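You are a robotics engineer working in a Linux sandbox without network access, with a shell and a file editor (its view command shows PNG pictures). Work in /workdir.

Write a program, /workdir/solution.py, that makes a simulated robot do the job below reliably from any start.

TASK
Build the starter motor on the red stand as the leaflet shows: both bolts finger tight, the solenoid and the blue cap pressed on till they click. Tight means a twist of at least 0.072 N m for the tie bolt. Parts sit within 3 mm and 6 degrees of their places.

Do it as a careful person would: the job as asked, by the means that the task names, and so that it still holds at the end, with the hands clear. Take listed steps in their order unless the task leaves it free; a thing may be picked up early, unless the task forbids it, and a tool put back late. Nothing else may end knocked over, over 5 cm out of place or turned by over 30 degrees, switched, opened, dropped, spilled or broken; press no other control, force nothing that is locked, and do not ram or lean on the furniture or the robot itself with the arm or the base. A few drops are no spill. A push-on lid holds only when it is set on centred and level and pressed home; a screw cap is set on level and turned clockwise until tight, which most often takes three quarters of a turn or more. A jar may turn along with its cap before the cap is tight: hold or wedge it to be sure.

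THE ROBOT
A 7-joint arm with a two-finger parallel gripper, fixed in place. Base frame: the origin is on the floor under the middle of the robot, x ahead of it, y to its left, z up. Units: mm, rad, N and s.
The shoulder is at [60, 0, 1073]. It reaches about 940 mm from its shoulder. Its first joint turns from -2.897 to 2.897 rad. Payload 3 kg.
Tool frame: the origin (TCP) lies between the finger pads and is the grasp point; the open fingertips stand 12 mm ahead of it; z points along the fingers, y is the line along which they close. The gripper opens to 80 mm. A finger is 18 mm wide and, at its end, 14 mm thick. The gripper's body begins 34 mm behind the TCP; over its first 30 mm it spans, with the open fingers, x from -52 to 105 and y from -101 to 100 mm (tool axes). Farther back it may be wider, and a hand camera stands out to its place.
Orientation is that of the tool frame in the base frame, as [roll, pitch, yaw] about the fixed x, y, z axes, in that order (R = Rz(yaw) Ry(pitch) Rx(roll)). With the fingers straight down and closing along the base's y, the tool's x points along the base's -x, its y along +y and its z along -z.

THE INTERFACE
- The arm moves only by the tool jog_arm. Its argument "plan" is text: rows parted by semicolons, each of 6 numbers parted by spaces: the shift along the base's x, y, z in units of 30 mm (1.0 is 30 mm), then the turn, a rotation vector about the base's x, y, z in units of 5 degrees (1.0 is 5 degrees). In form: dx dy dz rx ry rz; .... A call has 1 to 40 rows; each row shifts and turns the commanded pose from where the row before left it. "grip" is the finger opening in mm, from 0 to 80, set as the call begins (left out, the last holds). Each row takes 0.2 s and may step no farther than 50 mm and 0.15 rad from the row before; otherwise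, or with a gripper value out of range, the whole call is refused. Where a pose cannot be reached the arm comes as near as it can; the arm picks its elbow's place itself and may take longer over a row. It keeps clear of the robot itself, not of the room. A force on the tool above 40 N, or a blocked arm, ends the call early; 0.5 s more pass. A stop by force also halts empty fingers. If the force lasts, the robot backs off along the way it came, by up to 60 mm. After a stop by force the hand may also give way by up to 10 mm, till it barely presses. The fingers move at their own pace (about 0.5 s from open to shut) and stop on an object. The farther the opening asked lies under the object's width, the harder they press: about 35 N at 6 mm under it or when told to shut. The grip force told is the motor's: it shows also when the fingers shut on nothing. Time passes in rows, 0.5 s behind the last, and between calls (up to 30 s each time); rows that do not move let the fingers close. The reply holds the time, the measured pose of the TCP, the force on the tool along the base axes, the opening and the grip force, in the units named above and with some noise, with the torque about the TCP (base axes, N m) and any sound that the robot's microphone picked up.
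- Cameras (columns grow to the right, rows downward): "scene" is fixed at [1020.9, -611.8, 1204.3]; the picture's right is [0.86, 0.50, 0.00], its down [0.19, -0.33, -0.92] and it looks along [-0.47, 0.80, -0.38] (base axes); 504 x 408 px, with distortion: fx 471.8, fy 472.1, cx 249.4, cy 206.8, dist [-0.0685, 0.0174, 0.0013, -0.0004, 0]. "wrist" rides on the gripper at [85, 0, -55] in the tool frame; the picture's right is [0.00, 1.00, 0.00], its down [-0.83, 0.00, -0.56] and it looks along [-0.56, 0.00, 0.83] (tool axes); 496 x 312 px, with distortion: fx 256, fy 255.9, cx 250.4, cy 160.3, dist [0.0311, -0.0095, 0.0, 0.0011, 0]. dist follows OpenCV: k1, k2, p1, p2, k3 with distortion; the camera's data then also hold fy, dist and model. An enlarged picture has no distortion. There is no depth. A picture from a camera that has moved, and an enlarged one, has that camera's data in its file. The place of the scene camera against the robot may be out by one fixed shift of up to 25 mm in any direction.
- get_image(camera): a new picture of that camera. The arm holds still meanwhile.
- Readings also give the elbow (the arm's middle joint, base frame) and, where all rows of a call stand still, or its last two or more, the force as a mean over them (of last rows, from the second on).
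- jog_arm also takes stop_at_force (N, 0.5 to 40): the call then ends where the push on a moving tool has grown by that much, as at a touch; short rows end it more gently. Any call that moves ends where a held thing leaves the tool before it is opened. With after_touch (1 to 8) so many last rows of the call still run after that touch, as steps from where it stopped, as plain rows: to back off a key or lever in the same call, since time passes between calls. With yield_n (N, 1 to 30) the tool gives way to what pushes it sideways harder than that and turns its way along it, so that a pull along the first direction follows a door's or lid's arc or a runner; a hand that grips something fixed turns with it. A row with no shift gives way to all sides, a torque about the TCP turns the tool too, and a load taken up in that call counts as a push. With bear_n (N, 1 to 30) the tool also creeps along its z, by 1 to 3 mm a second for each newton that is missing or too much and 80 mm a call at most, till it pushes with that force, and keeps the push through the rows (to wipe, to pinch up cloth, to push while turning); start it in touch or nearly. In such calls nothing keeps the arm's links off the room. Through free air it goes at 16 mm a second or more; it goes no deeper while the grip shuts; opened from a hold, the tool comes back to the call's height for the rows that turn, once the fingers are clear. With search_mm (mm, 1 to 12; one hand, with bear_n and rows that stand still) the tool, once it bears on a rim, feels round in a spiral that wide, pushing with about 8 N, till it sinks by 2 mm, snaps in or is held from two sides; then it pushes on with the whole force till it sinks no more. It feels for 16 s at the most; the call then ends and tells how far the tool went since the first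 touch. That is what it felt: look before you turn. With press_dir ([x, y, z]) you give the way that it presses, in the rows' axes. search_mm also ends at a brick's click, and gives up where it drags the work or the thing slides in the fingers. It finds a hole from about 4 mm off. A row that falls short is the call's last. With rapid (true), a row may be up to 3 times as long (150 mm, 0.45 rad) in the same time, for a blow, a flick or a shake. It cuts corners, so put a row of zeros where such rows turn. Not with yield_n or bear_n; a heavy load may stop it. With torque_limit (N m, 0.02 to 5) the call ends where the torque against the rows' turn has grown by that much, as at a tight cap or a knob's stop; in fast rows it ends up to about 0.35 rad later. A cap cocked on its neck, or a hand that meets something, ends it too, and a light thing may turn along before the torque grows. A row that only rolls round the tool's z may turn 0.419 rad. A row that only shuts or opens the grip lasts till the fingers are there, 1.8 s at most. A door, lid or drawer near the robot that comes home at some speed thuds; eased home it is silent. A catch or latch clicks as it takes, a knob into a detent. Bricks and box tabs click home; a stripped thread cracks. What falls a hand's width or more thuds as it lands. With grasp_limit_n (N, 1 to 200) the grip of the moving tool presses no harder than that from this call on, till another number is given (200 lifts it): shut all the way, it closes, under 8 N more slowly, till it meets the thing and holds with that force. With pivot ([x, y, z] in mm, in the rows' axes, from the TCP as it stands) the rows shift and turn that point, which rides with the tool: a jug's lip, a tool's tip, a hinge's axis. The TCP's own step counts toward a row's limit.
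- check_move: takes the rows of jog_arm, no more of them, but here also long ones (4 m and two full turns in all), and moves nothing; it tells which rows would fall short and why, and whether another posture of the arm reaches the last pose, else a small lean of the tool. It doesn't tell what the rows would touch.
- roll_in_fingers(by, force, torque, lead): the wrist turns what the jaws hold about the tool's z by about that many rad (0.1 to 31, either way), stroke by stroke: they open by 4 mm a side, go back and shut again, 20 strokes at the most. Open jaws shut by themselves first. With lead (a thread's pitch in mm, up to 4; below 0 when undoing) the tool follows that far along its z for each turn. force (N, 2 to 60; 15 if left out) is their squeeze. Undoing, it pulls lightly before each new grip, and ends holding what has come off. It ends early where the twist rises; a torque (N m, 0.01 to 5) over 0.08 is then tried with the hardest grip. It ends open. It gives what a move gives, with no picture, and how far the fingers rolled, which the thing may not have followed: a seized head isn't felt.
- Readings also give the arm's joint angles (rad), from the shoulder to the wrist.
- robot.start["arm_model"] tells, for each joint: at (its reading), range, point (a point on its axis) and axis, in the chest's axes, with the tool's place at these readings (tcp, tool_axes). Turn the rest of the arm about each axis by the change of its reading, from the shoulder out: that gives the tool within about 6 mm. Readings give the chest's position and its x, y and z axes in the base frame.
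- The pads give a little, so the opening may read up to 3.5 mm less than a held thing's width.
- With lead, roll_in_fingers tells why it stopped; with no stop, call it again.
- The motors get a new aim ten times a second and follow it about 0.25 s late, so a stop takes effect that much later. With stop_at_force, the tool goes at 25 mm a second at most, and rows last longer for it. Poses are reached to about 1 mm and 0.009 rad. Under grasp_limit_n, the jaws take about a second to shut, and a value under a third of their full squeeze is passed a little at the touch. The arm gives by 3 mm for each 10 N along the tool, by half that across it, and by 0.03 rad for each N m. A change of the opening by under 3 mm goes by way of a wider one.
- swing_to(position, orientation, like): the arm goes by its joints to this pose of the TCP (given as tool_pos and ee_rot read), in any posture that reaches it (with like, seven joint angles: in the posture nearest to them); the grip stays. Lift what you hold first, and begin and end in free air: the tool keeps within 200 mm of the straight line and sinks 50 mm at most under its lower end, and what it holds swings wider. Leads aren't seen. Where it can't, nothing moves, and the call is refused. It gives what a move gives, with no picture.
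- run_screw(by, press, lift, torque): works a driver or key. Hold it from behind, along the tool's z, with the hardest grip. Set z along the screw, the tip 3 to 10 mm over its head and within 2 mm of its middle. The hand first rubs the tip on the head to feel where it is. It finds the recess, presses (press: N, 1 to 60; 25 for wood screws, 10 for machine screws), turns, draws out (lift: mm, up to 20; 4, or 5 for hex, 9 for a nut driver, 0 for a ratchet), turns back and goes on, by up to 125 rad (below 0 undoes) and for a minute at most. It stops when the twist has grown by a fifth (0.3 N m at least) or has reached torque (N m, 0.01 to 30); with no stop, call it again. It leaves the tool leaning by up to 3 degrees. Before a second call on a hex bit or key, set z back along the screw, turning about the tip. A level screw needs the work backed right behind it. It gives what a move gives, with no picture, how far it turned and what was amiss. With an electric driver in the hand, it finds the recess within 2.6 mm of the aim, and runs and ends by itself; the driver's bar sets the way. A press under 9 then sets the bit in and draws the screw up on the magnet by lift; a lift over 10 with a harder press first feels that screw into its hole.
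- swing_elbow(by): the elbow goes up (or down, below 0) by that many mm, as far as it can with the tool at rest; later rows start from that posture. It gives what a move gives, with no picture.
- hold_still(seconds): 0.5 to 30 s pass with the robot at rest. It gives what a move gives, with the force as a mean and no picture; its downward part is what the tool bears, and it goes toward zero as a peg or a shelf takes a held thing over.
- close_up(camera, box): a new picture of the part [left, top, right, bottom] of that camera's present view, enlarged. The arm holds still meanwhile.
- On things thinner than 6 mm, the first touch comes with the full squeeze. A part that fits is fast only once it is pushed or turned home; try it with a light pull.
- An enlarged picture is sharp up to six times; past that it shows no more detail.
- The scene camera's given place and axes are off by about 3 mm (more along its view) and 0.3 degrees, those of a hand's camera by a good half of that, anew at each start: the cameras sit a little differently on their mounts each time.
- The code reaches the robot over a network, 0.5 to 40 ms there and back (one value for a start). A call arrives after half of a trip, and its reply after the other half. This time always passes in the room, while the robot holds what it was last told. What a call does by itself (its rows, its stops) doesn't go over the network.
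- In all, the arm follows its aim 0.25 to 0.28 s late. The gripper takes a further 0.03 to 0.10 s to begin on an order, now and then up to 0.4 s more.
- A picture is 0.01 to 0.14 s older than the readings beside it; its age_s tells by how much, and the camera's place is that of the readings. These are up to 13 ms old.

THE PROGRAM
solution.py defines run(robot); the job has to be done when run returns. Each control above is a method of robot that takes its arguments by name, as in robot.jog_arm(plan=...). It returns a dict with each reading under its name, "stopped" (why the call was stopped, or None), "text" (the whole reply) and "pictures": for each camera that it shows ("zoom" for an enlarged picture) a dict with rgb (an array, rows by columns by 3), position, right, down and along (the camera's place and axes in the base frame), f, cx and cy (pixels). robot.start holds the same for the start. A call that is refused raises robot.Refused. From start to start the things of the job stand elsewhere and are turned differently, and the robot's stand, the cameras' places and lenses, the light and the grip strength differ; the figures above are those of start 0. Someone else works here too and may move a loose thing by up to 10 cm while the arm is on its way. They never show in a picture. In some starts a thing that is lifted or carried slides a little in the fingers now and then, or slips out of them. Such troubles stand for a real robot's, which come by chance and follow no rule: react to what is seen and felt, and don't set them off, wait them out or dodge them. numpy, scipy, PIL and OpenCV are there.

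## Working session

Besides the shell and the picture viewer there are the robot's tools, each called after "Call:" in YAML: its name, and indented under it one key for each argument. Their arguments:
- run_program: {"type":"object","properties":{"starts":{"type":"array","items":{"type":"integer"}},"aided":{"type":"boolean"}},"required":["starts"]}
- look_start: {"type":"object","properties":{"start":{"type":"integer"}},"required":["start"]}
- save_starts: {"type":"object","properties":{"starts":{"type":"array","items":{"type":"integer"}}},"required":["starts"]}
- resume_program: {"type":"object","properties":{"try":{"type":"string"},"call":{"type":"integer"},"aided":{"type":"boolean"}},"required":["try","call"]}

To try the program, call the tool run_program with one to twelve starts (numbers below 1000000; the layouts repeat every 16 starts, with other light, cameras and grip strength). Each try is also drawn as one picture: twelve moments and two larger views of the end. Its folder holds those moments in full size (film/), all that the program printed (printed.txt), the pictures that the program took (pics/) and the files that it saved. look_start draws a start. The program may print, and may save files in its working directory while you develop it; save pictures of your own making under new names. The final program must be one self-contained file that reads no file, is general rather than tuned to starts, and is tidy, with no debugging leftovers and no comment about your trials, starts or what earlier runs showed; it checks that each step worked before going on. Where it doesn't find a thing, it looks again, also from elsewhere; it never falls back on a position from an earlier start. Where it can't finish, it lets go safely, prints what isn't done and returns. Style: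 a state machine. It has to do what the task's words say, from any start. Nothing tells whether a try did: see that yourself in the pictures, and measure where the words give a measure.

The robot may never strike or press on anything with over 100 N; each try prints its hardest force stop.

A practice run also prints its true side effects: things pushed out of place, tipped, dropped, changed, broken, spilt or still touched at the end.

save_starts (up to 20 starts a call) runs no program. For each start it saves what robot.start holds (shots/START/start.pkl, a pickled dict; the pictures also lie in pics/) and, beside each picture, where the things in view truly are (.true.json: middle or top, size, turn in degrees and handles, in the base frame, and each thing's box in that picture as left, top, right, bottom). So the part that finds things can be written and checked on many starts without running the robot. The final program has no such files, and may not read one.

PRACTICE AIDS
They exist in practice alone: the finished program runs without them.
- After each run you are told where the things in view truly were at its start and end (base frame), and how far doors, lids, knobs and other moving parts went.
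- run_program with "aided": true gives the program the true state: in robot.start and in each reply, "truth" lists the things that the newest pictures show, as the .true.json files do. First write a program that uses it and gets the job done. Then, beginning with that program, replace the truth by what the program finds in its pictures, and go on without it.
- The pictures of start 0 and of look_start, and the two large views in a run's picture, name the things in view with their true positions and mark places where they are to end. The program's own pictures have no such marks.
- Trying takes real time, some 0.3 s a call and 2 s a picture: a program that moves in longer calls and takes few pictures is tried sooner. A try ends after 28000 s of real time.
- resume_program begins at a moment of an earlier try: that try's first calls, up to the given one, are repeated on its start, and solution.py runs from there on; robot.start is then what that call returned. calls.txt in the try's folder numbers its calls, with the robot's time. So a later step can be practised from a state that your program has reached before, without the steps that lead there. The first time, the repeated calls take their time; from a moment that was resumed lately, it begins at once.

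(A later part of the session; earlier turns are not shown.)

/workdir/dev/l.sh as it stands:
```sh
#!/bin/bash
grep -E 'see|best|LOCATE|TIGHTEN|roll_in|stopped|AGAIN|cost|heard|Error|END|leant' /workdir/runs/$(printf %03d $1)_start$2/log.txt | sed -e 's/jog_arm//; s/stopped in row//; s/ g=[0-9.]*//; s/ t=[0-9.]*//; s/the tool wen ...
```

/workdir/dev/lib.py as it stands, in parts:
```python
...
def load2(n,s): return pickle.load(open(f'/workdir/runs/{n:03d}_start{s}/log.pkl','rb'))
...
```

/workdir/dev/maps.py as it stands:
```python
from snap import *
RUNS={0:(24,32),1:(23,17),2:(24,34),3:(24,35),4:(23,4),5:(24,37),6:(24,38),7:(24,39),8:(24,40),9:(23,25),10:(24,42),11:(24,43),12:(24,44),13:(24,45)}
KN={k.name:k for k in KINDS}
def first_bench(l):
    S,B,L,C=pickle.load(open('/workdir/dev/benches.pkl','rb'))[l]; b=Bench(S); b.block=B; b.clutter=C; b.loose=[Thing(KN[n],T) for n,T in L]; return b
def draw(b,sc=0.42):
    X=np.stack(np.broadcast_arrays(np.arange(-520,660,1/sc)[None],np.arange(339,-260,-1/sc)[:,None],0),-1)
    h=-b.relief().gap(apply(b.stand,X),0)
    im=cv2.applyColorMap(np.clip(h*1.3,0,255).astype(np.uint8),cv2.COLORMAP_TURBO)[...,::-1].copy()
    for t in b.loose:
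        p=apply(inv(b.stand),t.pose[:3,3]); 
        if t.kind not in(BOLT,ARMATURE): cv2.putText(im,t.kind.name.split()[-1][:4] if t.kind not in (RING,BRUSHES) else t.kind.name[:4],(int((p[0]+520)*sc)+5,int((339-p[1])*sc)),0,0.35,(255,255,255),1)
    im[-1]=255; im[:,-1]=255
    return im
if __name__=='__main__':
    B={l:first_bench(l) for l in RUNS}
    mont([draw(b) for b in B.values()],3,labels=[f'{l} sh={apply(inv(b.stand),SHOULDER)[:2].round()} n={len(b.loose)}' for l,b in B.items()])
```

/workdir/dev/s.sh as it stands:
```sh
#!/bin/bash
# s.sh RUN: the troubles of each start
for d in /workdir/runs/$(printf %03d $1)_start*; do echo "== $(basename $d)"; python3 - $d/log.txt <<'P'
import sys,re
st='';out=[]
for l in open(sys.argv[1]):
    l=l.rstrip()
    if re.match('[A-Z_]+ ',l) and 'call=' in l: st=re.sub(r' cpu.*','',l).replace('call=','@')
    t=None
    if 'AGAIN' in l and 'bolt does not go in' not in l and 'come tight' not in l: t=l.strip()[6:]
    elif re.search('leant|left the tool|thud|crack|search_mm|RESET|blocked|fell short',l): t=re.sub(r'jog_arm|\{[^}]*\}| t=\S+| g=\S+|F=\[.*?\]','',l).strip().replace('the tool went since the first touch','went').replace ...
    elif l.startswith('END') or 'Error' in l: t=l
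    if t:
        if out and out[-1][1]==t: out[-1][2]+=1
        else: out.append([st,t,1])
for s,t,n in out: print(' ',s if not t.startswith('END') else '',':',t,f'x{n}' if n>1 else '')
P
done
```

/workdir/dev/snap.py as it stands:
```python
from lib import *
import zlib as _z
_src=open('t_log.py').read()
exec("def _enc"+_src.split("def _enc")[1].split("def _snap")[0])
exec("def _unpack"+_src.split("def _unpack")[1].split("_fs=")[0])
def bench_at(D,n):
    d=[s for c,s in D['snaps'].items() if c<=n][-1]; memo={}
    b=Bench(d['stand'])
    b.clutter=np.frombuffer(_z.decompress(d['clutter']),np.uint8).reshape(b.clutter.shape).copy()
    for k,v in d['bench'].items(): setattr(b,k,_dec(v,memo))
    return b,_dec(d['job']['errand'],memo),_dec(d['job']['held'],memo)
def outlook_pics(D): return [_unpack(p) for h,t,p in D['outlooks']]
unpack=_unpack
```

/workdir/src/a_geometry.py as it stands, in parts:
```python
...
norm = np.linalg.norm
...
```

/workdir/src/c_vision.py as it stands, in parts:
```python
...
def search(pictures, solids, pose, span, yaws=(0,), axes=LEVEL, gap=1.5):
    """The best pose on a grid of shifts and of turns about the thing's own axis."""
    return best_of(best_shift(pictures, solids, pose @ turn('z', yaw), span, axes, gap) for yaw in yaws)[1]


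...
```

Call:
run_program:
  starts: [48,49,51,53,54,55,56,58,59,60,61,62]

```text
start 48: the program ran to its end; ended at 1513 s after 565 calls; force stops 0; side effects: none; picture: runs/027_start48/film.png
truly, at the start (base frame, mm): pinion drive middle [521.0, 564.0, 770.0], turned 33.0 degrees; planet carrier middle [702.0, 354.0, 772.0], turned 89.0 degrees; planet gear middle [311.0, 397.0, 746.0], turned -3.0 degrees; planet gear middle [369.0, 411.0, 746.0], turned -31.0 degrees; planet gear middle [597.0, 437.0, 746.0], turned 140.0 degrees; ring gear middle [549.0, 135.0, 762.0], turned -98.0 degrees; bearing disc middle [843.0, 70.0, 746.0], turned 44.0 degrees; rewound armature middle [441.0, 540.0, 822.0], turned -45.0 degrees; field yoke middle [927.0, -75.0, 774.0], turned -42.0 degrees; brush ring middle [774.0, -116.0, 748.0], turned -85.0 degrees; rear bracket middle [660.0, -25.0, 754.0], turned 113.0 degrees; solenoid core middle [571.0, -1.0, 768.0], turned 48.0 degrees; return spring middle [449.0, 456.0, 802.0], turned -57.0 degrees; tie bolt middle [482.0, 502.0, 818.0], turned -45.0 degrees; tie bolt middle [516.0, 468.0, 818.0], turned -45.0 degrees; solenoid can middle [709.0, 171.0, 781.0], turned -82.0 degrees
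truly, at the end (base frame, mm): ring gear middle [598.0, 293.0, 835.0], turned -68.0 degrees; field yoke middle [598.0, 293.0, 886.0], turned 79.0 degrees; rear bracket middle [598.0, 293.0, 935.0], turned 135.0 degrees; solenoid core middle [571.0, -1.0, 768.0], turned 48.0 degrees; return spring middle [442.0, 241.0, 750.0], turned 31.0 degrees; tie bolt middle [624.0, 320.0, 875.0], turned -43.0 degrees; tie bolt middle [513.0, 470.0, 818.0], turned -43.0 degrees; solenoid can middle [709.0, 171.0, 781.0], turned -82.0 degrees; dust cap middle [887.0, 123.0, 747.0], turned 74.0 degrees
Stopped at the tie bolt: the hand cannot get at the part.
Not done: tie bolt, solenoid core, return spring, solenoid can, blue cap

start 49: the program ran to its end; ended at 1457 s after 557 calls; force stops 0; side effects: none; picture: runs/027_start49/film.png
truly, at the start (base frame, mm): pinion drive middle [506.0, 253.0, 770.0], turned 87.0 degrees; planet carrier middle [625.0, 257.0, 772.0], turned 18.0 degrees; planet gear middle [589.0, 323.0, 746.0], turned -98.0 degrees; planet gear middle [521.0, 71.0, 746.0], turned 21.0 degrees; planet gear middle [508.0, 187.0, 746.0], turned -126.0 degrees; ring gear middle [815.0, -188.0, 762.0], turned -11.0 degrees; bearing disc middle [777.0, -49.0, 746.0], turned 155.0 degrees; rewound armature middle [744.0, 370.0, 822.0], turned -90.0 degrees; field yoke middle [674.0, -83.0, 774.0], turned -163.0 degrees; brush ring middle [502.0, -115.0, 748.0], turned 74.0 degrees; rear bracket middle [794.0, 160.0, 754.0], turned -131.0 degrees; solenoid core middle [581.0, -34.0, 768.0], turned -176.0 degrees; return spring middle [679.0, 278.0, 802.0], turned -103.0 degrees; tie bolt middle [745.0, 315.0, 818.0], turned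 -90.0 degrees; tie bolt middle [745.0, 267.0, 818.0], turned -90.0 degrees; solenoid can middle [543.0, -314.0, 781.0], turned 89.0 degrees
truly, at the end (base frame, mm): ring gear middle [680.0, 85.0, 834.0], turned 21.0 degrees; field yoke middle [680.0, 85.0, 886.0], turned -148.0 degrees; rear bracket middle [680.0, 85.0, 934.0], turned -90.0 degrees; tie bolt middle [643.0, 85.0, 875.0], turned -73.0 degrees; tie bolt middle [717.0, 85.0, 875.0], turned -87.0 degrees; solenoid can middle [680.0, 29.0, 853.0], turned 90.0 degrees; dust cap middle [680.0, 85.0, 945.0], turned -113.0 degrees; leaflet middle [968.0, 62.0, 873.0], turned -90.0 degrees
The starter motor is built.

start 51: the program ran to its end; ended at 1112 s after 474 calls; force stops 0; side effects: none; picture: runs/027_start51/film.png
truly, at the start (base frame, mm): pinion drive middle [481.0, 631.0, 770.0], turned 116.0 degrees; planet carrier middle [353.0, 402.0, 772.0], turned 96.0 degrees; planet gear middle [288.0, 515.0, 746.0], turned 59.0 degrees; planet gear middle [344.0, 480.0, 746.0], turned -13.0 degrees; planet gear middle [238.0, 531.0, 746.0], turned 47.0 degrees; ring gear middle [459.0, 328.0, 762.0], turned 19.0 degrees; bearing disc middle [787.0, 332.0, 746.0], turned 79.0 degrees; rewound armature middle [335.0, 717.0, 822.0], turned -45.0 degrees; field yoke middle [705.0, 411.0, 774.0], turned 107.0 degrees; brush ring middle [723.0, 36.0, 748.0], turned 132.0 degrees; rear bracket middle [585.0, 573.0, 754.0], turned -86.0 degrees; solenoid core middle [563.0, 309.0, 768.0], turned -146.0 degrees; return spring middle [368.0, 642.0, 802.0], turned -33.0 degrees; tie bolt middle [376.0, 679.0, 818.0], turned -45.0 degrees; tie bolt middle [410.0, 645.0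, 818.0], turned -45.0 degrees; solenoid can middle [688.0, 152.0, 781.0], turned 114.0 degrees
truly, at the end (base frame, mm): ring gear middle [492.0, 470.0, 835.0], turned 46.0 degrees; field yoke middle [492.0, 470.0, 886.0], turned 122.0 degrees; rear bracket middle [492.0, 470.0, 935.0], turned -44.0 degrees; solenoid core middle [563.0, 309.0, 768.0], turned -146.0 degrees; return spring middle [368.0, 642.0, 802.0], turned -33.0 degrees; tie bolt middle [374.0, 681.0, 818.0], turned -46.0 degrees; tie bolt middle [518.0, 496.0, 875.0], turned 120.0 degrees; solenoid can middle [688.0, 152.0, 781.0], turned 114.0 degrees; dust cap middle [629.0, 287.0, 747.0], turned 90.0 degrees; tool box lid middle [427.0, 986.0, 907.0], turned to -0.0 degrees (shut 0.0, open 105.0); leaflet middle [749.0, 684.0, 873.0], turned -41.0 degrees; tool box middle [428.0, 986.0, 801.0], turned -43.0 degrees
truly, parts that move: tool box lid turns from 0 (shut) to 105 (open) degrees: -0 at the start, -0 to -0 on the way, -0 at the end
Stopped at the tie bolt: the part could not be gripped.
Not done: tie bolt, solenoid core, return spring, solenoid can, blue cap

start 53: the program ran to its end; ended at 740 s after 351 calls; force stops 0; side effects: none; picture: runs/027_start53/film.png
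truly, at the start (base frame, mm): pinion drive middle [492.0, 548.0, 770.0], turned -24.0 degrees; planet carrier middle [424.0, 611.0, 772.0], turned -52.0 degrees; planet gear middle [201.0, 415.0, 746.0], turned 132.0 degrees; planet gear middle [205.0, 520.0, 746.0], turned -41.0 degrees; planet gear middle [348.0, 730.0, 746.0], turned 37.0 degrees; ring gear middle [296.0, 314.0, 762.0], turned 138.0 degrees; bearing disc middle [540.0, 34.0, 746.0], turned 113.0 degrees; rewound armature middle [264.0, 646.0, 822.0], turned -45.0 degrees; field yoke middle [810.0, 342.0, 774.0], turned -63.0 degrees; brush ring middle [786.0, 146.0, 748.0], turned -16.0 degrees; rear bracket middle [551.0, 271.0, 754.0], turned 137.0 degrees; solenoid core middle [418.0, 244.0, 768.0], turned 153.0 degrees; tie bolt middle [305.0, 608.0, 818.0], turned -45.0 degrees; tie bolt middle [339.0, 574.0, 818.0], turned -45.0 degrees; solenoid can middle [656.0, 43.0, 781.0], turned 100.0 degrees; dust cap middle [462.0, 104.0, 747.0], turned 38.0 degrees
truly, at the end (base frame, mm): pinion drive middle [421.0, 400.0, 800.0], turned 52.0 degrees; planet carrier middle [410.0, 562.0, 770.0], turned 177.0 degrees; planet gear middle [201.0, 415.0, 746.0], turned 132.0 degrees; planet gear middle [205.0, 520.0, 746.0], turned -41.0 degrees; planet gear middle [348.0, 730.0, 746.0], turned 37.0 degrees; ring gear middle [296.0, 314.0, 762.0], turned 138.0 degrees; bearing disc middle [540.0, 34.0, 746.0], turned 113.0 degrees; rewound armature middle [264.0, 646.0, 822.0], turned -45.0 degrees; field yoke middle [810.0, 342.0, 774.0], turned -63.0 degrees; brush ring middle [786.0, 146.0, 748.0], turned -16.0 degrees; rear bracket middle [551.0, 271.0, 754.0], turned 137.0 degrees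; solenoid core middle [418.0, 244.0, 768.0], turned 153.0 degrees; return spring middle [287.0, 530.0, 802.0], turned -34.0 degrees; tie bolt middle [305.0, 608.0, 818.0], turned -45.0 degrees; tie bolt middle [339.0, 574.0, 818.0], turned -45.0 degrees; solenoid can middle [656.0, 43.0, 781.0], turned 100.0 degrees
Stopped at the planet carrier: the hand cannot get at the part.
Not done: planet carrier, planet gear, planet gear, planet gear, ring gear, bearing disc, armature, field yoke, brush ring, rear bracket, tie bolt, tie bolt, solenoid core, return spring, solenoid can, blue cap

start 54: the program ran to its end; ended at 1390 s after 509 calls; force stops 0; side effects: none; picture: runs/027_start54/film.png
truly, at the start (base frame, mm): pinion drive middle [629.0, 257.0, 770.0], turned 146.0 degrees; planet carrier middle [651.0, -198.0, 772.0], turned -148.0 degrees; planet gear middle [569.0, 251.0, 746.0], turned -93.0 degrees; planet gear middle [553.0, -158.0, 746.0], turned 93.0 degrees; planet gear middle [834.0, -20.0, 746.0], turned -6.0 degrees; ring gear middle [511.0, -398.0, 762.0], turned 23.0 degrees; bearing disc middle [696.0, -530.0, 746.0], turned 164.0 degrees; rewound armature middle [744.0, 220.0, 822.0], turned -90.0 degrees; field yoke middle [766.0, -228.0, 774.0], turned 38.0 degrees; brush ring middle [706.0, -362.0, 748.0], turned -149.0 degrees; rear bracket middle [823.0, -437.0, 754.0], turned 166.0 degrees; solenoid core middle [559.0, -217.0, 768.0], turned 17.0 degrees; return spring middle [705.0, 120.0, 802.0], turned -82.0 degrees; tie bolt middle [746.0, 164.0, 818.0], turned -90.0 degrees; tie bolt middle [746.0, 116.0, 818.0], turned -90.0 degrees; solenoid can middle [610.0, -522.0, 781.0], turned 53.0 degrees
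truly, at the end (base frame, mm): ring gear middle [680.0, -65.0, 834.0], turned 97.0 degrees; field yoke middle [679.0, -66.0, 886.0], turned 113.0 degrees; rear bracket middle [680.0, -65.0, 934.0], turned -90.0 degrees; tie bolt middle [643.0, -65.0, 875.0], turned -104.0 degrees; tie bolt middle [717.0, -65.0, 875.0], turned -118.0 degrees; solenoid can middle [680.0, -121.0, 853.0], turned 89.0 degrees; dust cap middle [680.0, -65.0, 945.0], turned -90.0 degrees; leaflet middle [981.0, -106.0, 873.0], turned -83.0 degrees
The starter motor is built.

start 55: the program ran to its end; ended at 1491 s after 540 calls; force stops 0; side effects: none; picture: runs/027_start55/film.png
truly, at the start (base frame, mm): pinion drive middle [182.0, 517.0, 770.0], turned -2.0 degrees; planet carrier middle [413.0, 752.0, 772.0], turned 170.0 degrees; planet gear middle [168.0, 611.0, 746.0], turned 85.0 degrees; planet gear middle [556.0, 629.0, 746.0], turned 163.0 degrees; planet gear middle [337.0, 599.0, 746.0], turned -46.0 degrees; ring gear middle [537.0, 334.0, 762.0], turned 3.0 degrees; bearing disc middle [649.0, 256.0, 746.0], turned -95.0 degrees; rewound armature middle [264.0, 788.0, 822.0], turned -45.0 degrees; field yoke middle [398.0, 409.0, 774.0], turned 38.0 degrees; brush ring middle [288.0, 555.0, 748.0], turned -137.0 degrees; rear bracket middle [604.0, 151.0, 754.0], turned -119.0 degrees; solenoid core middle [793.0, 238.0, 768.0], turned 65.0 degrees; return spring middle [293.0, 716.0, 802.0], turned -40.0 degrees; tie bolt middle [305.0, 750.0, 818.0], turned -45.0 degrees; tie bolt middle [339.0, 716.0, 818.0], turned -45.0 degrees; solenoid can middle [677.0, 438.0, 781.0], turned -170.0 degrees
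truly, at the end (base frame, mm): ring gear middle [421.0, 541.0, 834.0], turned 64.0 degrees; field yoke middle [422.0, 541.0, 886.0], turned 39.0 degrees; rear bracket middle [421.0, 540.0, 934.0], turned -45.0 degrees; tie bolt middle [395.0, 515.0, 875.0], turned -34.0 degrees; tie bolt middle [447.0, 567.0, 875.0], turned -57.0 degrees; solenoid can middle [460.0, 501.0, 853.0], turned -47.0 degrees; dust cap middle [421.0, 540.0, 945.0], turned -133.0 degrees; leaflet middle [643.0, 742.0, 873.0], turned -45.0 degrees
The starter motor is built.

start 56: the program ran to its end; ended at 1005 s after 401 calls; force stops 0; side effects: none; picture: runs/027_start56/film.png
truly, at the start (base frame, mm): pinion drive middle [142.0, 587.0, 770.0], turned -55.0 degrees; planet carrier middle [191.0, 519.0, 772.0], turned -180.0 degrees; planet gear middle [27.0, 607.0, 746.0], turned 88.0 degrees; planet gear middle [80.0, 610.0, 746.0], turned 119.0 degrees; ring gear middle [264.0, 429.0, 762.0], turned -102.0 degrees; bearing disc middle [532.0, 404.0, 746.0], turned 50.0 degrees; rewound armature middle [229.0, 752.0, 822.0], turned -45.0 degrees; field yoke middle [640.0, 422.0, 774.0], turned 35.0 degrees; brush ring middle [612.0, 192.0, 748.0], turned -175.0 degrees; rear bracket middle [480.0, 593.0, 754.0], turned -179.0 degrees; solenoid core middle [534.0, 225.0, 768.0], turned 92.0 degrees; return spring middle [255.0, 681.0, 802.0], turned -53.0 degrees; tie bolt middle [270.0, 714.0, 818.0], turned -45.0 degrees; tie bolt middle [303.0, 680.0, 818.0], turned -45.0 degrees; solenoid can middle [697.0, 319.0, 781.0], turned 108.0 degrees; dust cap middle [578.0, 325.0, 747.0], turned -167.0 degrees
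truly, at the end (base frame, mm): ring gear middle [385.0, 505.0, 835.0], turned -72.0 degrees; rewound armature middle [385.0, 505.0, 893.0], turned -74.0 degrees; field yoke middle [385.0, 506.0, 886.0], turned 49.0 degrees; rear bracket middle [385.0, 505.0, 935.0], turned -44.0 degrees; solenoid core middle [534.0, 225.0, 768.0], turned 92.0 degrees; return spring middle [255.0, 681.0, 802.0], turned -53.0 degrees; tie bolt middle [412.0, 532.0, 876.0], turned -97.0 degrees; tie bolt middle [494.0, 550.0, 745.0], turned 15.0 degrees; solenoid can middle [697.0, 319.0, 781.0], turned 108.0 degrees; dust cap middle [578.0, 325.0, 747.0], turned -167.0 degrees; leaflet middle [625.0, 716.0, 873.0], turned -48.0 degrees
Stopped at the tie bolt: the hand cannot get at the part.
Not done: tie bolt, solenoid core, return spring, solenoid can, blue cap

start 58: the program ran to its end; ended at 1512 s after 578 calls; force stops 0; side effects: none; picture: runs/027_start58/film.png
truly, at the start (base frame, mm): pinion drive middle [348.0, 301.0, 770.0], turned -41.0 degrees; planet carrier middle [502.0, 611.0, 772.0], turned -169.0 degrees; planet gear middle [252.0, 460.0, 746.0], turned 68.0 degrees; planet gear middle [406.0, 682.0, 746.0], turned 161.0 degrees; planet gear middle [255.0, 539.0, 746.0], turned 22.0 degrees; ring gear middle [702.0, 55.0, 762.0], turned -136.0 degrees; bearing disc middle [481.0, 219.0, 746.0], turned 175.0 degrees; rewound armature middle [300.0, 682.0, 822.0], turned -45.0 degrees; field yoke middle [645.0, 336.0, 774.0], turned 138.0 degrees; brush ring middle [638.0, 191.0, 748.0], turned -103.0 degrees; rear bracket middle [586.0, 481.0, 754.0], turned -6.0 degrees; solenoid core middle [599.0, 96.0, 768.0], turned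 12.0 degrees; return spring middle [345.0, 594.0, 802.0], turned -39.0 degrees; tie bolt middle [340.0, 643.0, 818.0], turned -45.0 degrees; tie bolt middle [374.0, 610.0, 818.0], turned -45.0 degrees; solenoid can middle [797.0, 312.0, 781.0], turned -91.0 degrees
truly, at the end (base frame, mm): ring gear middle [456.0, 435.0, 834.0], turned -46.0 degrees; field yoke middle [456.0, 435.0, 886.0], turned 168.0 degrees; rear bracket middle [456.0, 435.0, 934.0], turned -45.0 degrees; tie bolt middle [430.0, 409.0, 875.0], turned -25.0 degrees; tie bolt middle [482.0, 461.0, 875.0], turned -60.0 degrees; solenoid can middle [496.0, 395.0, 853.0], turned -46.0 degrees; dust cap middle [456.0, 435.0, 946.0], turned -16.0 degrees; leaflet middle [701.0, 628.0, 873.0], turned -48.0 degrees
The starter motor is built.

start 59: the program ran to its end; ended at 1474 s after 543 calls; force stops 0; side effects: none; picture: runs/027_start59/film.png
truly, at the start (base frame, mm): pinion drive middle [56.0, 635.0, 770.0], turned 44.0 degrees; planet carrier middle [422.0, 609.0, 772.0], turned 130.0 degrees; planet gear middle [-8.0, 761.0, 746.0], turned -7.0 degrees; planet gear middle [396.0, 547.0, 746.0], turned 138.0 degrees; planet gear middle [287.0, 292.0, 746.0], turned -179.0 degrees; ring gear middle [388.0, 176.0, 762.0], turned -83.0 degrees; bearing disc middle [184.0, 415.0, 746.0], turned 96.0 degrees; rewound armature middle [158.0, 752.0, 822.0], turned -45.0 degrees; field yoke middle [249.0, 581.0, 774.0], turned 91.0 degrees; brush ring middle [572.0, 161.0, 748.0], turned 169.0 degrees; rear bracket middle [418.0, 340.0, 754.0], turned -119.0 degrees; solenoid core middle [652.0, 297.0, 768.0], turned -6.0 degrees; return spring middle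 [188.0, 650.0, 802.0], turned -33.0 degrees; tie bolt middle [199.0, 714.0, 818.0], turned -45.0 degrees; tie bolt middle [233.0, 680.0, 818.0], turned -45.0 degrees; solenoid can middle [475.0, 514.0, 781.0], turned 104.0 degrees
truly, at the end (base frame, mm): ring gear middle [315.0, 505.0, 834.0], turned -8.0 degrees; rewound armature middle [315.0, 505.0, 893.0], turned -56.0 degrees; field yoke middle [315.0, 505.0, 886.0], turned 103.0 degrees; rear bracket middle [315.0, 505.0, 934.0], turned 135.0 degrees; solenoid core middle [652.0, 297.0, 768.0], turned -6.0 degrees; return spring middle [188.0, 650.0, 802.0], turned -33.0 degrees; tie bolt middle [289.0, 479.0, 875.0], turned -37.0 degrees; tie bolt middle [341.0, 532.0, 875.0], turned -23.0 degrees; solenoid can middle [475.0, 514.0, 781.0], turned 104.0 degrees; dust cap middle [462.0, 251.0, 747.0], turned -66.0 degrees; leaflet middle [566.0, 684.0, 873.0], turned -47.0 degrees
Stopped at the tie bolt: the fingers did not get around a bolt's head.
Not done: tie bolt, solenoid core, return spring, solenoid can, blue cap

start 60: the program ran to its end; ended at 792 s after 376 calls; force stops 1, the hardest at 40 N; side effects: sm armature on the floor; picture: runs/027_start60/film.png
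truly, at the start (base frame, mm): pinion drive middle [481.0, 272.0, 770.0], turned 5.0 degrees; planet carrier middle [486.0, 76.0, 772.0], turned -154.0 degrees; planet gear middle [570.0, 64.0, 746.0], turned 105.0 degrees; ring gear middle [458.0, -107.0, 762.0], turned -117.0 degrees; bearing disc middle [685.0, -266.0, 746.0], turned 154.0 degrees; rewound armature middle [694.0, 220.0, 822.0], turned -90.0 degrees; field yoke middle [687.0, -361.0, 774.0], turned -171.0 degrees; brush ring middle [718.0, -449.0, 748.0], turned 152.0 degrees; rear bracket middle [530.0, -244.0, 754.0], turned -168.0 degrees; solenoid core middle [526.0, -370.0, 768.0], turned -138.0 degrees; return spring middle [658.0, 157.0, 802.0], turned -83.0 degrees; tie bolt middle [696.0, 165.0, 818.0], turned -90.0 degrees; tie bolt middle [696.0, 117.0, 818.0], turned -90.0 degrees; solenoid can middle [759.0, -82.0, 781.0], turned 84.0 degrees; dust cap middle [715.0, -159.0, 747.0], turned -21.0 degrees
truly, at the end (base frame, mm): ring gear middle [630.0, -65.0, 835.0], turned -129.0 degrees; bearing disc middle [630.0, -65.0, 856.0], turned -146.0 degrees; field yoke middle [687.0, -361.0, 774.0], turned -171.0 degrees; brush ring middle [718.0, -449.0, 748.0], turned 152.0 degrees; rear bracket middle [530.0, -244.0, 754.0], turned -168.0 degrees; solenoid core middle [526.0, -370.0, 768.0], turned -138.0 degrees; return spring middle [658.0, 157.0, 802.0], turned -83.0 degrees; tie bolt middle [696.0, 165.0, 818.0], turned -90.0 degrees; tie bolt middle [696.0, 117.0, 818.0], turned -90.0 degrees; solenoid can middle [482.0, -1.0, 781.0], turned 60.0 degrees; dust cap middle [518.0, 96.0, 747.0], turned 21.0 degrees
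truly, parts that move: tool box lid turns from 0 (shut) to 105 (open) degrees: -0 at the start, -0 to -0 on the way, -0 at the end
solution.py:1726: UserWarning: Gimbal lock detected. Setting third angle to zero since it is not possible to uniquely determine all angles.
  if not self.strays or (lead := likeliest(self.strays)).score < 0.13:
Stopped at the armature: the hand cannot get at the part.
Not done: armature, field yoke, brush ring, rear bracket, tie bolt, tie bolt, solenoid core, return spring, solenoid can, blue cap

start 61: the program ran to its end; ended at 1252 s after 524 calls; force stops 0; side effects: none; picture: runs/027_start61/film.png
truly, at the start (base frame, mm): pinion drive middle [541.0, 453.0, 770.0], turned -157.0 degrees; planet carrier middle [488.0, 325.0, 778.0], turned 92.0 degrees; planet gear middle [311.0, 755.0, 746.0], turned 70.0 degrees; planet gear middle [171.0, 437.0, 746.0], turned -108.0 degrees; planet gear middle [420.0, 245.0, 746.0], turned -174.0 degrees; ring gear middle [239.0, 378.0, 762.0], turned 77.0 degrees; bearing disc middle [542.0, 118.0, 746.0], turned 57.0 degrees; rewound armature middle [264.0, 646.0, 822.0], turned -45.0 degrees; field yoke middle [389.0, 525.0, 774.0], turned -65.0 degrees; brush ring middle [782.0, 135.0, 748.0], turned 149.0 degrees; rear bracket middle [637.0, 233.0, 754.0], turned -116.0 degrees; solenoid core middle [497.0, 231.0, 768.0], turned 156.0 degrees; return spring middle [297.0, 532.0, 802.0], turned -61.0 degrees; tie bolt middle [305.0, 608.0, 818.0], turned -45.0 degrees; tie bolt middle [339.0, 574.0, 818.0], turned -45.0 degrees; solenoid can middle [766.0, 254.0, 781.0], turned 64.0 degrees
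truly, at the end (base frame, mm): ring gear middle [421.0, 399.0, 835.0], turned 106.0 degrees; field yoke middle [421.0, 400.0, 886.0], turned 10.0 degrees; rear bracket middle [420.0, 399.0, 935.0], turned -45.0 degrees; solenoid core middle [497.0, 231.0, 768.0], turned 156.0 degrees; return spring middle [297.0, 532.0, 802.0], turned -61.0 degrees; tie bolt middle [301.0, 608.0, 818.0], turned -49.0 degrees; tie bolt middle [447.0, 426.0, 876.0], turned -100.0 degrees; solenoid can middle [766.0, 254.0, 781.0], turned 64.0 degrees; dust cap middle [668.0, 336.0, 747.0], turned -123.0 degrees; tool box lid middle [362.0, 921.0, 907.0], turned to -0.0 degrees (shut 0.0, open 105.0); leaflet middle [719.0, 554.0, 873.0], turned -50.0 degrees; tool box middle [362.0, 922.0, 801.0], turned -42.0 degrees
truly, parts that move: tool box lid turns from 0 (shut) to 105 (open) degrees: -0 at the start, -0 to -0 on the way, -0 at the end
Stopped at the tie bolt: the part could not be gripped.
Not done: tie bolt, solenoid core, return spring, solenoid can, blue cap

start 62: the program ran to its end; ended at 823 s after 352 calls; force stops 1, the hardest at 48 N; side effects: none; picture: runs/027_start62/film.png
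truly, at the start (base frame, mm): pinion drive middle [503.0, 213.0, 770.0], turned -41.0 degrees; planet carrier middle [514.0, 117.0, 772.0], turned -121.0 degrees; planet gear middle [564.0, 206.0, 746.0], turned 60.0 degrees; ring gear middle [467.0, -317.0, 762.0], turned 143.0 degrees; bearing disc middle [427.0, -224.0, 746.0], turned -119.0 degrees; rewound armature middle [694.0, 370.0, 822.0], turned -90.0 degrees; field yoke middle [681.0, -175.0, 774.0], turned 47.0 degrees; brush ring middle [769.0, 52.0, 748.0], turned -48.0 degrees; rear bracket middle [525.0, -158.0, 754.0], turned -165.0 degrees; solenoid core middle [468.0, -10.0, 768.0], turned 11.0 degrees; return spring middle [647.0, 290.0, 802.0], turned -111.0 degrees; tie bolt middle [696.0, 314.0, 818.0], turned -90.0 degrees; tie bolt middle [696.0, 266.0, 818.0], turned -90.0 degrees; solenoid can middle [775.0, -145.0, 781.0], turned 10.0 degrees; dust cap middle [710.0, -344.0, 747.0], turned 59.0 degrees
truly, at the end (base frame, mm): ring gear middle [630.0, 85.0, 835.0], turned -126.0 degrees; rewound armature middle [630.0, 84.0, 893.0], turned -117.0 degrees; field yoke middle [630.0, 85.0, 886.0], turned 77.0 degrees; rear bracket middle [631.0, 84.0, 935.0], turned -89.0 degrees; solenoid core middle [468.0, -10.0, 768.0], turned 11.0 degrees; return spring middle [647.0, 290.0, 802.0], turned -111.0 degrees; tie bolt middle [667.0, 85.0, 877.0], turned 81.0 degrees; solenoid can middle [775.0, -145.0, 781.0], turned 10.0 degrees; dust cap middle [710.0, -344.0, 747.0], turned 59.0 degrees; leaflet middle [953.0, 16.0, 873.0], turned -96.0 degrees
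truly, parts that move: tool box lid turns from 0 (shut) to 105 (open) degrees: -0 at the start, -0 to -0 on the way, -0 at the end
Stopped at the tie bolt: row 1 steps farther than a row can; nothing moved.
Not done: tie bolt, tie bolt, solenoid core, return spring, solenoid can, blue cap
```

```bash
cd /workdir; dev/s.sh 27 | sed -e 's/the held thing left the tool/SLIP/; s/stopped in row/row/; s/; RESET//' | cut -c1-175
```

```text
== 027_start48
  BACK_OFF pinion drive @79 : the part could not be gripped 
  INSERT planet gear @157 : #163  4  p=[580.5, 294.6, 851.2]  w=16.4 went: [-2.7, -3.7, -0.6] 
  LOSE planet gear @169 : the part was lost 
  INSERT planet gear @183 : #186  4  p=[586.7, 296.4, 866.9]  w=16.1 went: [2.7, -1.6, -0.2] 
  INSERT planet gear @183 : the part would not go in 
  INSERT planet gear @188 : #194  4  p=[581.4, 294.3, 855.9]  w=16.1 went: [-2.0, -3.3, -11.0] | row 4: SANK 
  LOSE planet gear @200 : the part was lost 
  INSERT planet gear @217 : #223  4  p=[581.3, 295.7, 854.4]  w=16.4 went: [-1.8, -1.4, -11.6] | row 4: SANK 
  INSPECT planet gear @247 : the part does not sit right 
  INSERT planet gear @263 : #268  4  p=[599.4, 279.4, 856.9]  w=16.0 went: [-2.9, -2.6, -11.0] | row 4: SANK 
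  TAKE tie bolt @404 : #408  12  p=[517.5, 467.4, 926.9]  w=0.0 row 7: SLIP 
  LOSE tie bolt @408 : the part was lost 
   : END left=5 call=565 cpu=287 real=1468 
== 027_start49
  INSERT pinion drive @90 : #94  4  p=[678.6, 84.7, 834.6]  w=23.1 went: [-1.5, 0.0, -0.4] | row 4: SANK 
  CARRY bearing disc @215 : #216  25  p=[784.7, 79.4, 819.9]  w=0.2 row 13: SLIP 
  LOSE bearing disc @216 : the part was lost 
   : END left=0 call=557 cpu=151 real=1467 
== 027_start51
  CARRY bearing disc @206 : #207  33  p=[643.9, 363.5, 784.9]  w=0.1 row 17: SLIP 
  LOSE bearing disc @207 : the part was lost 
  INSERT armature @254 : #260  4  p=[494.9, 468.3, 928.0]  w=23.5 went: [2.3, -2.0, -0.3] 
  TAKE tie bolt @381 : #386  12  p=[378.6, 679.1, 926.9]  w=0.1 row 8: SLIP 
  LOSE tie bolt @386 : the part was lost 
  BACK_OFF tie bolt @411 : the part could not be gripped x6
   : END left=5 call=474 cpu=175 real=1195 
== 027_start53
  APPROACH planet carrier @106 : the part was not where it had been seen 
  LOSE planet carrier @112 : the part was lost 
  CHOOSE planet carrier @226 : parts are missing x2
   : END left=16 call=351 cpu=197 real=931 
== 027_start54
   : END left=0 call=509 cpu=140 real=1392 
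== 027_start55
  INSERT armature @228 : #233  4  p=[423.1, 536.9, 931.2]  w=23.5 went: [2.5, -2.1, -0.1] 
  INSERT brush ring @274 : #279  4  p=[422.3, 541.0, 938.5]  w=46.7 went: [1.3, 0.8, -0.1] 
  TAKE return spring @473 : #475  9  p=[294.3, 716.9, 820.8]  w=26.5 the wrist leant on something, up to 16 N 
  TAKE return spring @473 : #476  2  p=[294.3, 716.9, 820.8]  w=10.4 the wrist leant on something, up to 17 N 
  CARRY return spring @476 : #477  40  p=[460.6, 499.9, 903.0]  w=10.0 the wrist leant on something, up to 9 N 
   : END left=0 call=540 cpu=153 real=1513 
== 027_start56
  APPROACH planet gear @164 : the part was not where it had been seen 
  CARRY brush ring @272 : #273  40  p=[442.9, 287.5, 770.5]  w=0.0 row 18: SLIP 
  LOSE brush ring @273 : the part was lost 
  CARRY tie bolt @339 : #340  37  p=[467.7, 584.1, 902.6]  w=0.2 row 21: SLIP 
  LOSE tie bolt @340 : the part was lost 
   : END left=5 call=401 cpu=186 real=1117 
== 027_start58
  INSERT planet gear @152 : #155  4  p=[444.2, 438.5, 856.4]  w=16.9 went: [-0.1, 0.0, -9.3] | row 4: SANK 
  INSERT planet gear @173 : #176  4  p=[459.6, 420.0, 857.2]  w=16.1 went: [-0.5, -2.0, -1.4] 
  INSPECT planet gear @178 : the part does not sit right 
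  INSERT planet gear @193 : #198  4  p=[459.8, 423.3, 857.3]  w=16.4 went: [-0.4, -0.3, -9.7] | row 4: SANK 
  INSPECT planet gear @201 : the part does not sit right 
   : END left=0 call=578 cpu=157 real=1544 
== 027_start59
  INSERT planet gear @156 : #159  4  p=[297.7, 512.0, 852.6]  w=16.9 went: [-3.1, 1.4, -0.2] 
  INSPECT planet gear @187 : the part does not sit right x2
  CARRY brush ring @319 : #320  40  p=[251.6, 425.4, 914.1]  w=0.0 row 33: SLIP 
  LOSE brush ring @320 : the part was lost 
  CARRY brush ring @342 : #343  30  p=[249.8, 424.8, 957.9]  w=0.0 heard: thud | row 16: SLIP 
  LOSE brush ring @343 : the part was lost 
  CARRY brush ring @365 : #366  30  p=[251.1, 421.2, 834.8]  w=0.0 row 10: SLIP 
  LOSE brush ring @366 : the part was lost 
   : END left=5 call=543 cpu=222 real=1440 
== 027_start60
  APPROACH planet gear @148 : the part was not where it had been seen 
  LOSE planet gear @154 : the part was lost 
  INSPECT planet gear @205 : the part does not sit right x2
  INSERT bearing disc @311 : #314  4  p=[630.3, -63.9, 869.3]  w=20.8 went: [0.2, 1.1, 0.1] | stops so far: 1, the hardest at 40 N | row 4: the force on the tool passed its li
  LOSE armature @331 : #333  9  p=[631.9, -64.5, 1000.6]  w=17.7 heard: thud, thud | stops so far: 1, the hardest at 40 N 
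  LOSE armature @331 : the part was lost 
   : END left=10 call=376 cpu=144 real=960 
== 027_start61
  CARRY planet gear @132 : #133  31  p=[307.1, 451.7, 793.8]  w=0.0 row 15: SLIP 
  LOSE planet gear @133 : the part was lost 
  CARRY rear bracket @336 : #337  30  p=[557.1, 297.1, 808.9]  w=0.1 row 10: SLIP 
  LOSE rear bracket @337 : the part was lost 
  TAKE tie bolt @423 : #427  12  p=[308.3, 608.2, 937.2]  w=0.0 row 9: SLIP 
  LOSE tie bolt @427 : the part was lost 
  BACK_OFF tie bolt @464 : the part could not be gripped x6
   : END left=5 call=524 cpu=224 real=1298 
== 027_start62
  INSERT pinion drive @93 : #98  4  p=[632.1, 86.9, 833.1]  w=22.7 went: [1.7, 2.2, -0.8] | row 4: SANK 
  APPROACH planet gear @173 : #174  20  p=[785.2, 409.3, 841.0]  w=80.0 stops so far: 1, the hardest at 48 N | row 16: the force on the tool passed its limit at 48 N (the read
  DRAW_BACK planet gear @174 : the arm met something on its way 
  INSERT armature @251 : #254  4  p=[630.2, 82.7, 928.3]  w=23.7 went: [0.0, -2.7, -0.6] | stops so far: 1, the hardest at 48 N 
   : END left=6 call=352 cpu=121 real=1036 
```

```bash
cd /workdir; cat > dev/w.sh <<'E'
#!/bin/bash
# w.sh RUN START FROM TO [all]: the log between two calls
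python3 - "$@" <<'P'
import sys,re
run,st,a,b=map(int,sys.argv[1:5]); n=0; full=len(sys.argv)>5
for l in open(f'/workdir/runs/{run:03d}_start{st}/log.txt'):
    l=l.rstrip(); m=re.search(r'call=(\d+)|#(\d+)',l)
    if m: n=int(m[1] or m[2])
    if not a<=n<=b: continue
    if l.strip().startswith('#') and not full and not re.search('stopped|search|leant|heard|roll_in',l): continue
    if 'call=' in l and not full and not re.match('LOCATE|INSPECT|LOSE|SCAN|CHECK|TIGHT|RUN',l): continue
    l=re.sub(r' cpu=.*| t=\S+| g=\S+|jog_arm |stops so far[^|]*\|?|\{\} ','',l).replace('the tool went since the first touch','went').replace('it sank and bears again, or is held from two sides','SANK').replace('stopped in row','row')
    l=re.sub(r'\{[^}]*search[^}]*\}','SEARCH',l); l=re.sub(r"\{'stop_at_force': (\d+)\}",r'F\1',l); l=re.sub(r'(-?\d+\.\d)\d(?=[ \]])(?! stand)(?! of)',r'\1',l) if 'see' in l else l
    print(l.strip()[:200])
P
E
chmod +x dev/w.sh; dev/w.sh 27 48 74 80; dev/w.sh 27 48 120 168; echo; dev/w.sh 27 58 130 180
```

```text
see [7] 0.81 stand[-245.3 137.5 -0.0 -0.0 0.0 0.0]
pinion drive cost 17.7 tilt 0 lean 0 open 38.0 skew 0,0
see [8] 0.69 stand[-245.3 137.5 -0.0 -0.0 0.0 0.0]
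#79 8 F5 p=[521.1, 564.4, 813.2] F=[0.5, -1.8, -1.0] w=38.4 row 4: TOUCH
see [17, 18] 0.70 stand[0.8 -0.3 43.8 -0.2 -0.0 0.0]
LOCATE planet gear call=122
see [19] 0.64 stand[-276.1 -128.8 -0.0 -0.0 0.0 5.3]
planet gear cost 4.8 tilt 0 lean 0 open 32.5 skew 0,0
see [20] 0.57 stand[-276.1 -128.8 -0.1 0.0 0.0 5.3]
CHECK_GRIP planet gear call=134
see [21] 0.66 stand[0.2 13.8 116.3 0.1 0.0 -29.3] grip[-0.2 0.4 -0.7 0.0 -0.1 -0.6]
#138 20 F8 p=[607.7, 302.5, 851.0] F=[-0.4, 0.1, -0.4] w=17.0 row 20: TOUCH
INSPECT planet gear call=141
see [22, 23] 0.54 stand[0.4 13.3 97.5 -0.0 0.0 -29.7]
see [22, 23] 0.59 stand[0.4 13.4 97.3 -0.0 -0.0 -29.6]
LOCATE planet gear call=145
see [24] 0.66 stand[-244.6 -78.7 -0.0 0.0 -0.0 21.7]
planet gear cost 8.1 tilt 10 lean 10 open 32.5 skew 0,0
see [25] 0.49 stand[-244.6 -78.7 -0.1 0.0 -0.0 21.6]
CHECK_GRIP planet gear call=156
see [26] 0.70 stand[-12.9 -7.0 116.1 0.2 0.1 -29.7] grip[-0.1 0.0 -1.0 -0.0 0.1 -0.2]
#162 20 F8 p=[583.1, 297.5, 861.0] F=[0.2, -0.7, 0.7] w=16.7 row 11: TOUCH
#163 4 SEARCH p=[580.5, 294.6, 851.2] F=[3.0, -2.4, 9.4] w=16.4 went: [-2.7, -3.7, -0.6]
INSPECT planet gear call=165
see [27, 28] 0.23 stand[-12.0 -9.2 98.0 -0.0 0.0 -12.3]

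#133 20 F8 p=[466.3, 446.4, 853.8] F=[-0.4, -0.5, -0.6] w=16.9 row 20: TOUCH
INSPECT planet gear call=136
see [20, 21] 0.53 stand[-0.2 13.3 97.8 0.0 0.0 -14.7]
see [20, 21] 0.53 stand[-0.3 13.3 97.8 -0.0 0.0 -14.7]
LOCATE planet gear call=140
see [22] 0.66 stand[-215.7 -68.8 -0.0 0.0 -0.0 7.6]
planet gear cost 12.8 tilt 20 lean 20 open 32.5 skew 0,0
see [23] 0.61 stand[-215.7 -68.8 -0.3 0.0 -0.0 7.5]
CHECK_GRIP planet gear call=151
see [24] 0.72 stand[-12.3 -6.9 117.3 0.0 0.1 150.3] grip[-1.1 -0.0 -0.2 -0.1 -0.0 -0.2]
#154 20 F8 p=[443.8, 438.5, 866.1] F=[-0.4, -0.1, 0.1] w=16.9 row 10: TOUCH
#155 4 SEARCH p=[444.2, 438.5, 856.4] F=[0.0, 0.0, 0.4] w=16.9 went: [-0.1, 0.0, -9.3] | row 4: SANK; RESET
INSPECT planet gear call=157
see [25, 26] 0.58 stand[-12.0 -6.9 97.5 0.0 0.0 150.3]
see [25, 26] 0.59 stand[0.2 14.1 97.6 -0.0 0.0 6.0]
see [25, 26] 0.59 stand[-12.0 -7.0 97.5 0.0 0.0 150.4]
LOCATE planet gear call=161
see [27] 0.63 stand[-210.8 138.5 -0.0 -0.0 0.0 11.7]
planet gear cost 30.2 tilt 0 lean 0 open 32.5 skew 0,0
see [28] 0.40 stand[-210.8 138.6 -0.1 -0.0 -0.0 11.5]
CHECK_GRIP planet gear call=172
see [29] 0.57 stand[12.6 -7.7 117.0 -0.0 -0.1 -89.2] grip[0.6 0.8 0.5 -0.0 -0.0 -0.5]
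#175 20 F8 p=[460.1, 421.9, 867.8] F=[-0.5, 0.4, -0.5] w=16.3 row 11: TOUCH
#176 4 SEARCH p=[459.6, 420.0, 857.2] F=[4.8, 1.1, 6.6] w=16.1 went: [-0.5, -2.0, -1.4]
INSPECT planet gear call=178
```

```bash
cd /workdir/dev; cat > q.py <<'E'
from maps import *
import re,ast
R=[]
for st in (48,49,54,55,58,59):
    calls={}
    for l in open(f'../runs/027_start{st}/calls.txt'):
        calls[len(calls)]=l
    if st==48: print(*[calls[i][:230] for i in (157,158,159,160)],sep='')
    D=load2(27,st); E=D['errs']
    for a,b in zip(E,E[1:]):
        if b[2] or a[2] or b[1] not in('insert','take','release','inspect','approach','carry'): continue
        R.append((norm((b[3]-a[5])[:3,3]),*((b[4]-b[3])-(a[4]-a[5]))[:3,3],*(b[4]-b[3])[:3,3],norm((b[4]-a[4])[:3,3])))
R=np.array(R)
for lo,hi in ((0,.01),(.01,.3),(.3,.6),(.6,1),(1,2),(2,5),(5,12),(12,30),(30,1000)):
    m=(R[:,0]>=lo)&(R[:,0]<hi); print(lo,hi,m.sum(),'change',R[m,1:4].std(0),'err',R[m,4:7].std(0),'unmoved',(R[m,7]<0.15).mean().round(2))
E
python3 q.py; cd ..; dev/w.sh 27 60 308 345;  dev/w.sh 27 51 253 262; dev/w.sh 27 55 227 234;  dev/w.sh 27 55 273 281
```

```text
158 291.6 s jog_arm
159 292.9 s jog_arm
160 294.2 s jog_arm
161 295.5 s jog_arm

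0 0.01 134 change [0.19 0.18 0.21] err [0.53 0.58 1.68] unmoved 0.57
0.01 0.3 155 change [0.66 0.62 0.32] err [0.49 0.47 0.55] unmoved 0.24
0.3 0.6 53 change [0.49 0.59 0.39] err [0.43 0.48 0.69] unmoved 0.26
0.6 1 12 change [0.52 0.48 0.36] err [0.44 0.55 1.22] unmoved 0.08
1 2 4 change [0.33 0.29 0.42] err [1.31 1.15 4.47] unmoved 0.0
2 5 132 change [0.44 0.47 0.41] err [0.55 0.53 0.61] unmoved 0.0
5 12 188 change [0.53 0.46 0.71] err [0.65 0.6  1.67] unmoved 0.0
12 30 180 change [0.61 0.57 0.82] err [0.78 0.61 1.49] unmoved 0.0
30 1000 376 change [0.63 0.64 0.78] err [0.68 0.64 0.96] unmoved 0.0
CHECK_GRIP bearing disc call=310
see [57] 0.56 stand[-0.4 1.5 124.1 0.0 0.0 59.7] grip[-0.2 -0.0 -2.3 0.0 0.1 -0.0]
#313 16 F8 p=[630.1, -64.9, 869.2] F=[-0.9, -0.7, 1.3] w=20.8 row 14: TOUCH
#314 4 SEARCH p=[630.3, -63.9, 869.3] F=[-1.4, -0.5, 0.7] w=20.8 went: [0.2, 1.1, 0.1] |  row 4: the force on the tool passed its limit at 40 N (the readings are from after the stop); RESET
INSPECT bearing disc call=316
see [58, 59] 0.80 stand[-0.6 0.7 109.5 -0.0 0.0 60.0]
LOCATE armature call=320
see [60] 0.56 stand[-285.1 63.6 27.0 0.0 0.0 0.0]
see [60] 0.63 stand[-286.6 63.9 27.0 0.2 0.9 0.0]
armature cost 3.7 tilt 0 lean 1 open 38.0 skew 0,0
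see [61] 0.54 stand[-286.9 64.3 27.0 0.4 1.2 0.0]
LOSE armature call=331
#333 9 t=655.8 p=[631.9, -64.5, 1000.6] F=[-0.2, -0.5, 0.8] w=17.7 heard: thud, thud |
AGAIN the part was lost
best 61 1.00 stand[0.00 0.00 123.00 0.00 0.00 -45.00] lean 0 of 1.00/0 1.00/0 1.00/0 1.00/0 1.00/0
best 63 0.22 stand[-8.23 -7.99 122.48 4.71 4.80 -44.80] lean 7 of 0.12/1 0.12/0 0.12/7 0.11/6 0.10/1
SCAN armature call=338
strays [(0.27, [-40, 6, 21], 90), (0.26, [-32, 4, 21], 90), (0.26, [-29, 6, 21], 90)]
CHECK_GRIP armature call=253
see [48] 0.50 stand[-1.7 -1.5 133.7 -0.2 0.2 -44.8] grip[-0.1 0.7 -1.4 -0.0 -0.0 0.0]
#259 24 F8 p=[492.5, 470.2, 928.3] F=[-0.9, -0.7, -2.1] w=23.9 row 22: TOUCH
#260 4 SEARCH p=[494.9, 468.3, 928.0] F=[0.7, 3.1, 3.1] w=23.5 went: [2.3, -2.0, -0.3]
INSPECT armature call=262
CHECK_GRIP armature call=227
see [44] 0.56 stand[-0.0 0.6 132.2 -0.2 -0.0 59.6] grip[-0.0 0.2 -0.3 0.0 -0.1 -0.0]
#232 24 F8 p=[420.8, 539.1, 931.4] F=[-0.2, -0.7, -2.6] w=23.5 row 23: TOUCH
#233 4 SEARCH p=[423.1, 536.9, 931.2] F=[-0.4, 2.5, 2.6] w=23.5 went: [2.5, -2.1, -0.1]
CHECK_GRIP brush ring call=273
see [54] 0.32 stand[-0.2 -1.4 198.1 -0.2 -0.1 -179.5] grip[-0.7 -0.0 -0.1 0.0 0.1 -0.3]
see [54] 0.33 stand[-0.4 -1.1 198.4 -1.5 -0.8 -179.5] grip[-0.6 0.0 -0.4 0.3 -1.3 -0.3]
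see [54] 0.34 stand[0.0 -1.6 198.3 0.5 1.4 -179.7] grip[-1.0 0.0 -0.4 0.5 1.7 -0.0]
see [54] 0.30 stand[1.1 -2.7 199.8 3.3 3.5 -177.2] grip[-0.8 -0.0 -1.8 0.0 5.3 -2.5]
see [54] 0.33 stand[-1.8 0.3 195.7 -4.7 -3.5 -177.0] grip[-1.0 -0.0 2.3 0.6 -5.4 -2.7]
#278 21 F8 p=[421.1, 540.0, 938.7] F=[-0.6, -0.5, 0.9] w=46.9 row 18: TOUCH
#279 4 SEARCH p=[422.3, 541.0, 938.5] F=[-4.3, -1.5, 6.0] w=46.7 went: [1.3, 0.8, -0.1]
INSPECT brush ring call=281
```

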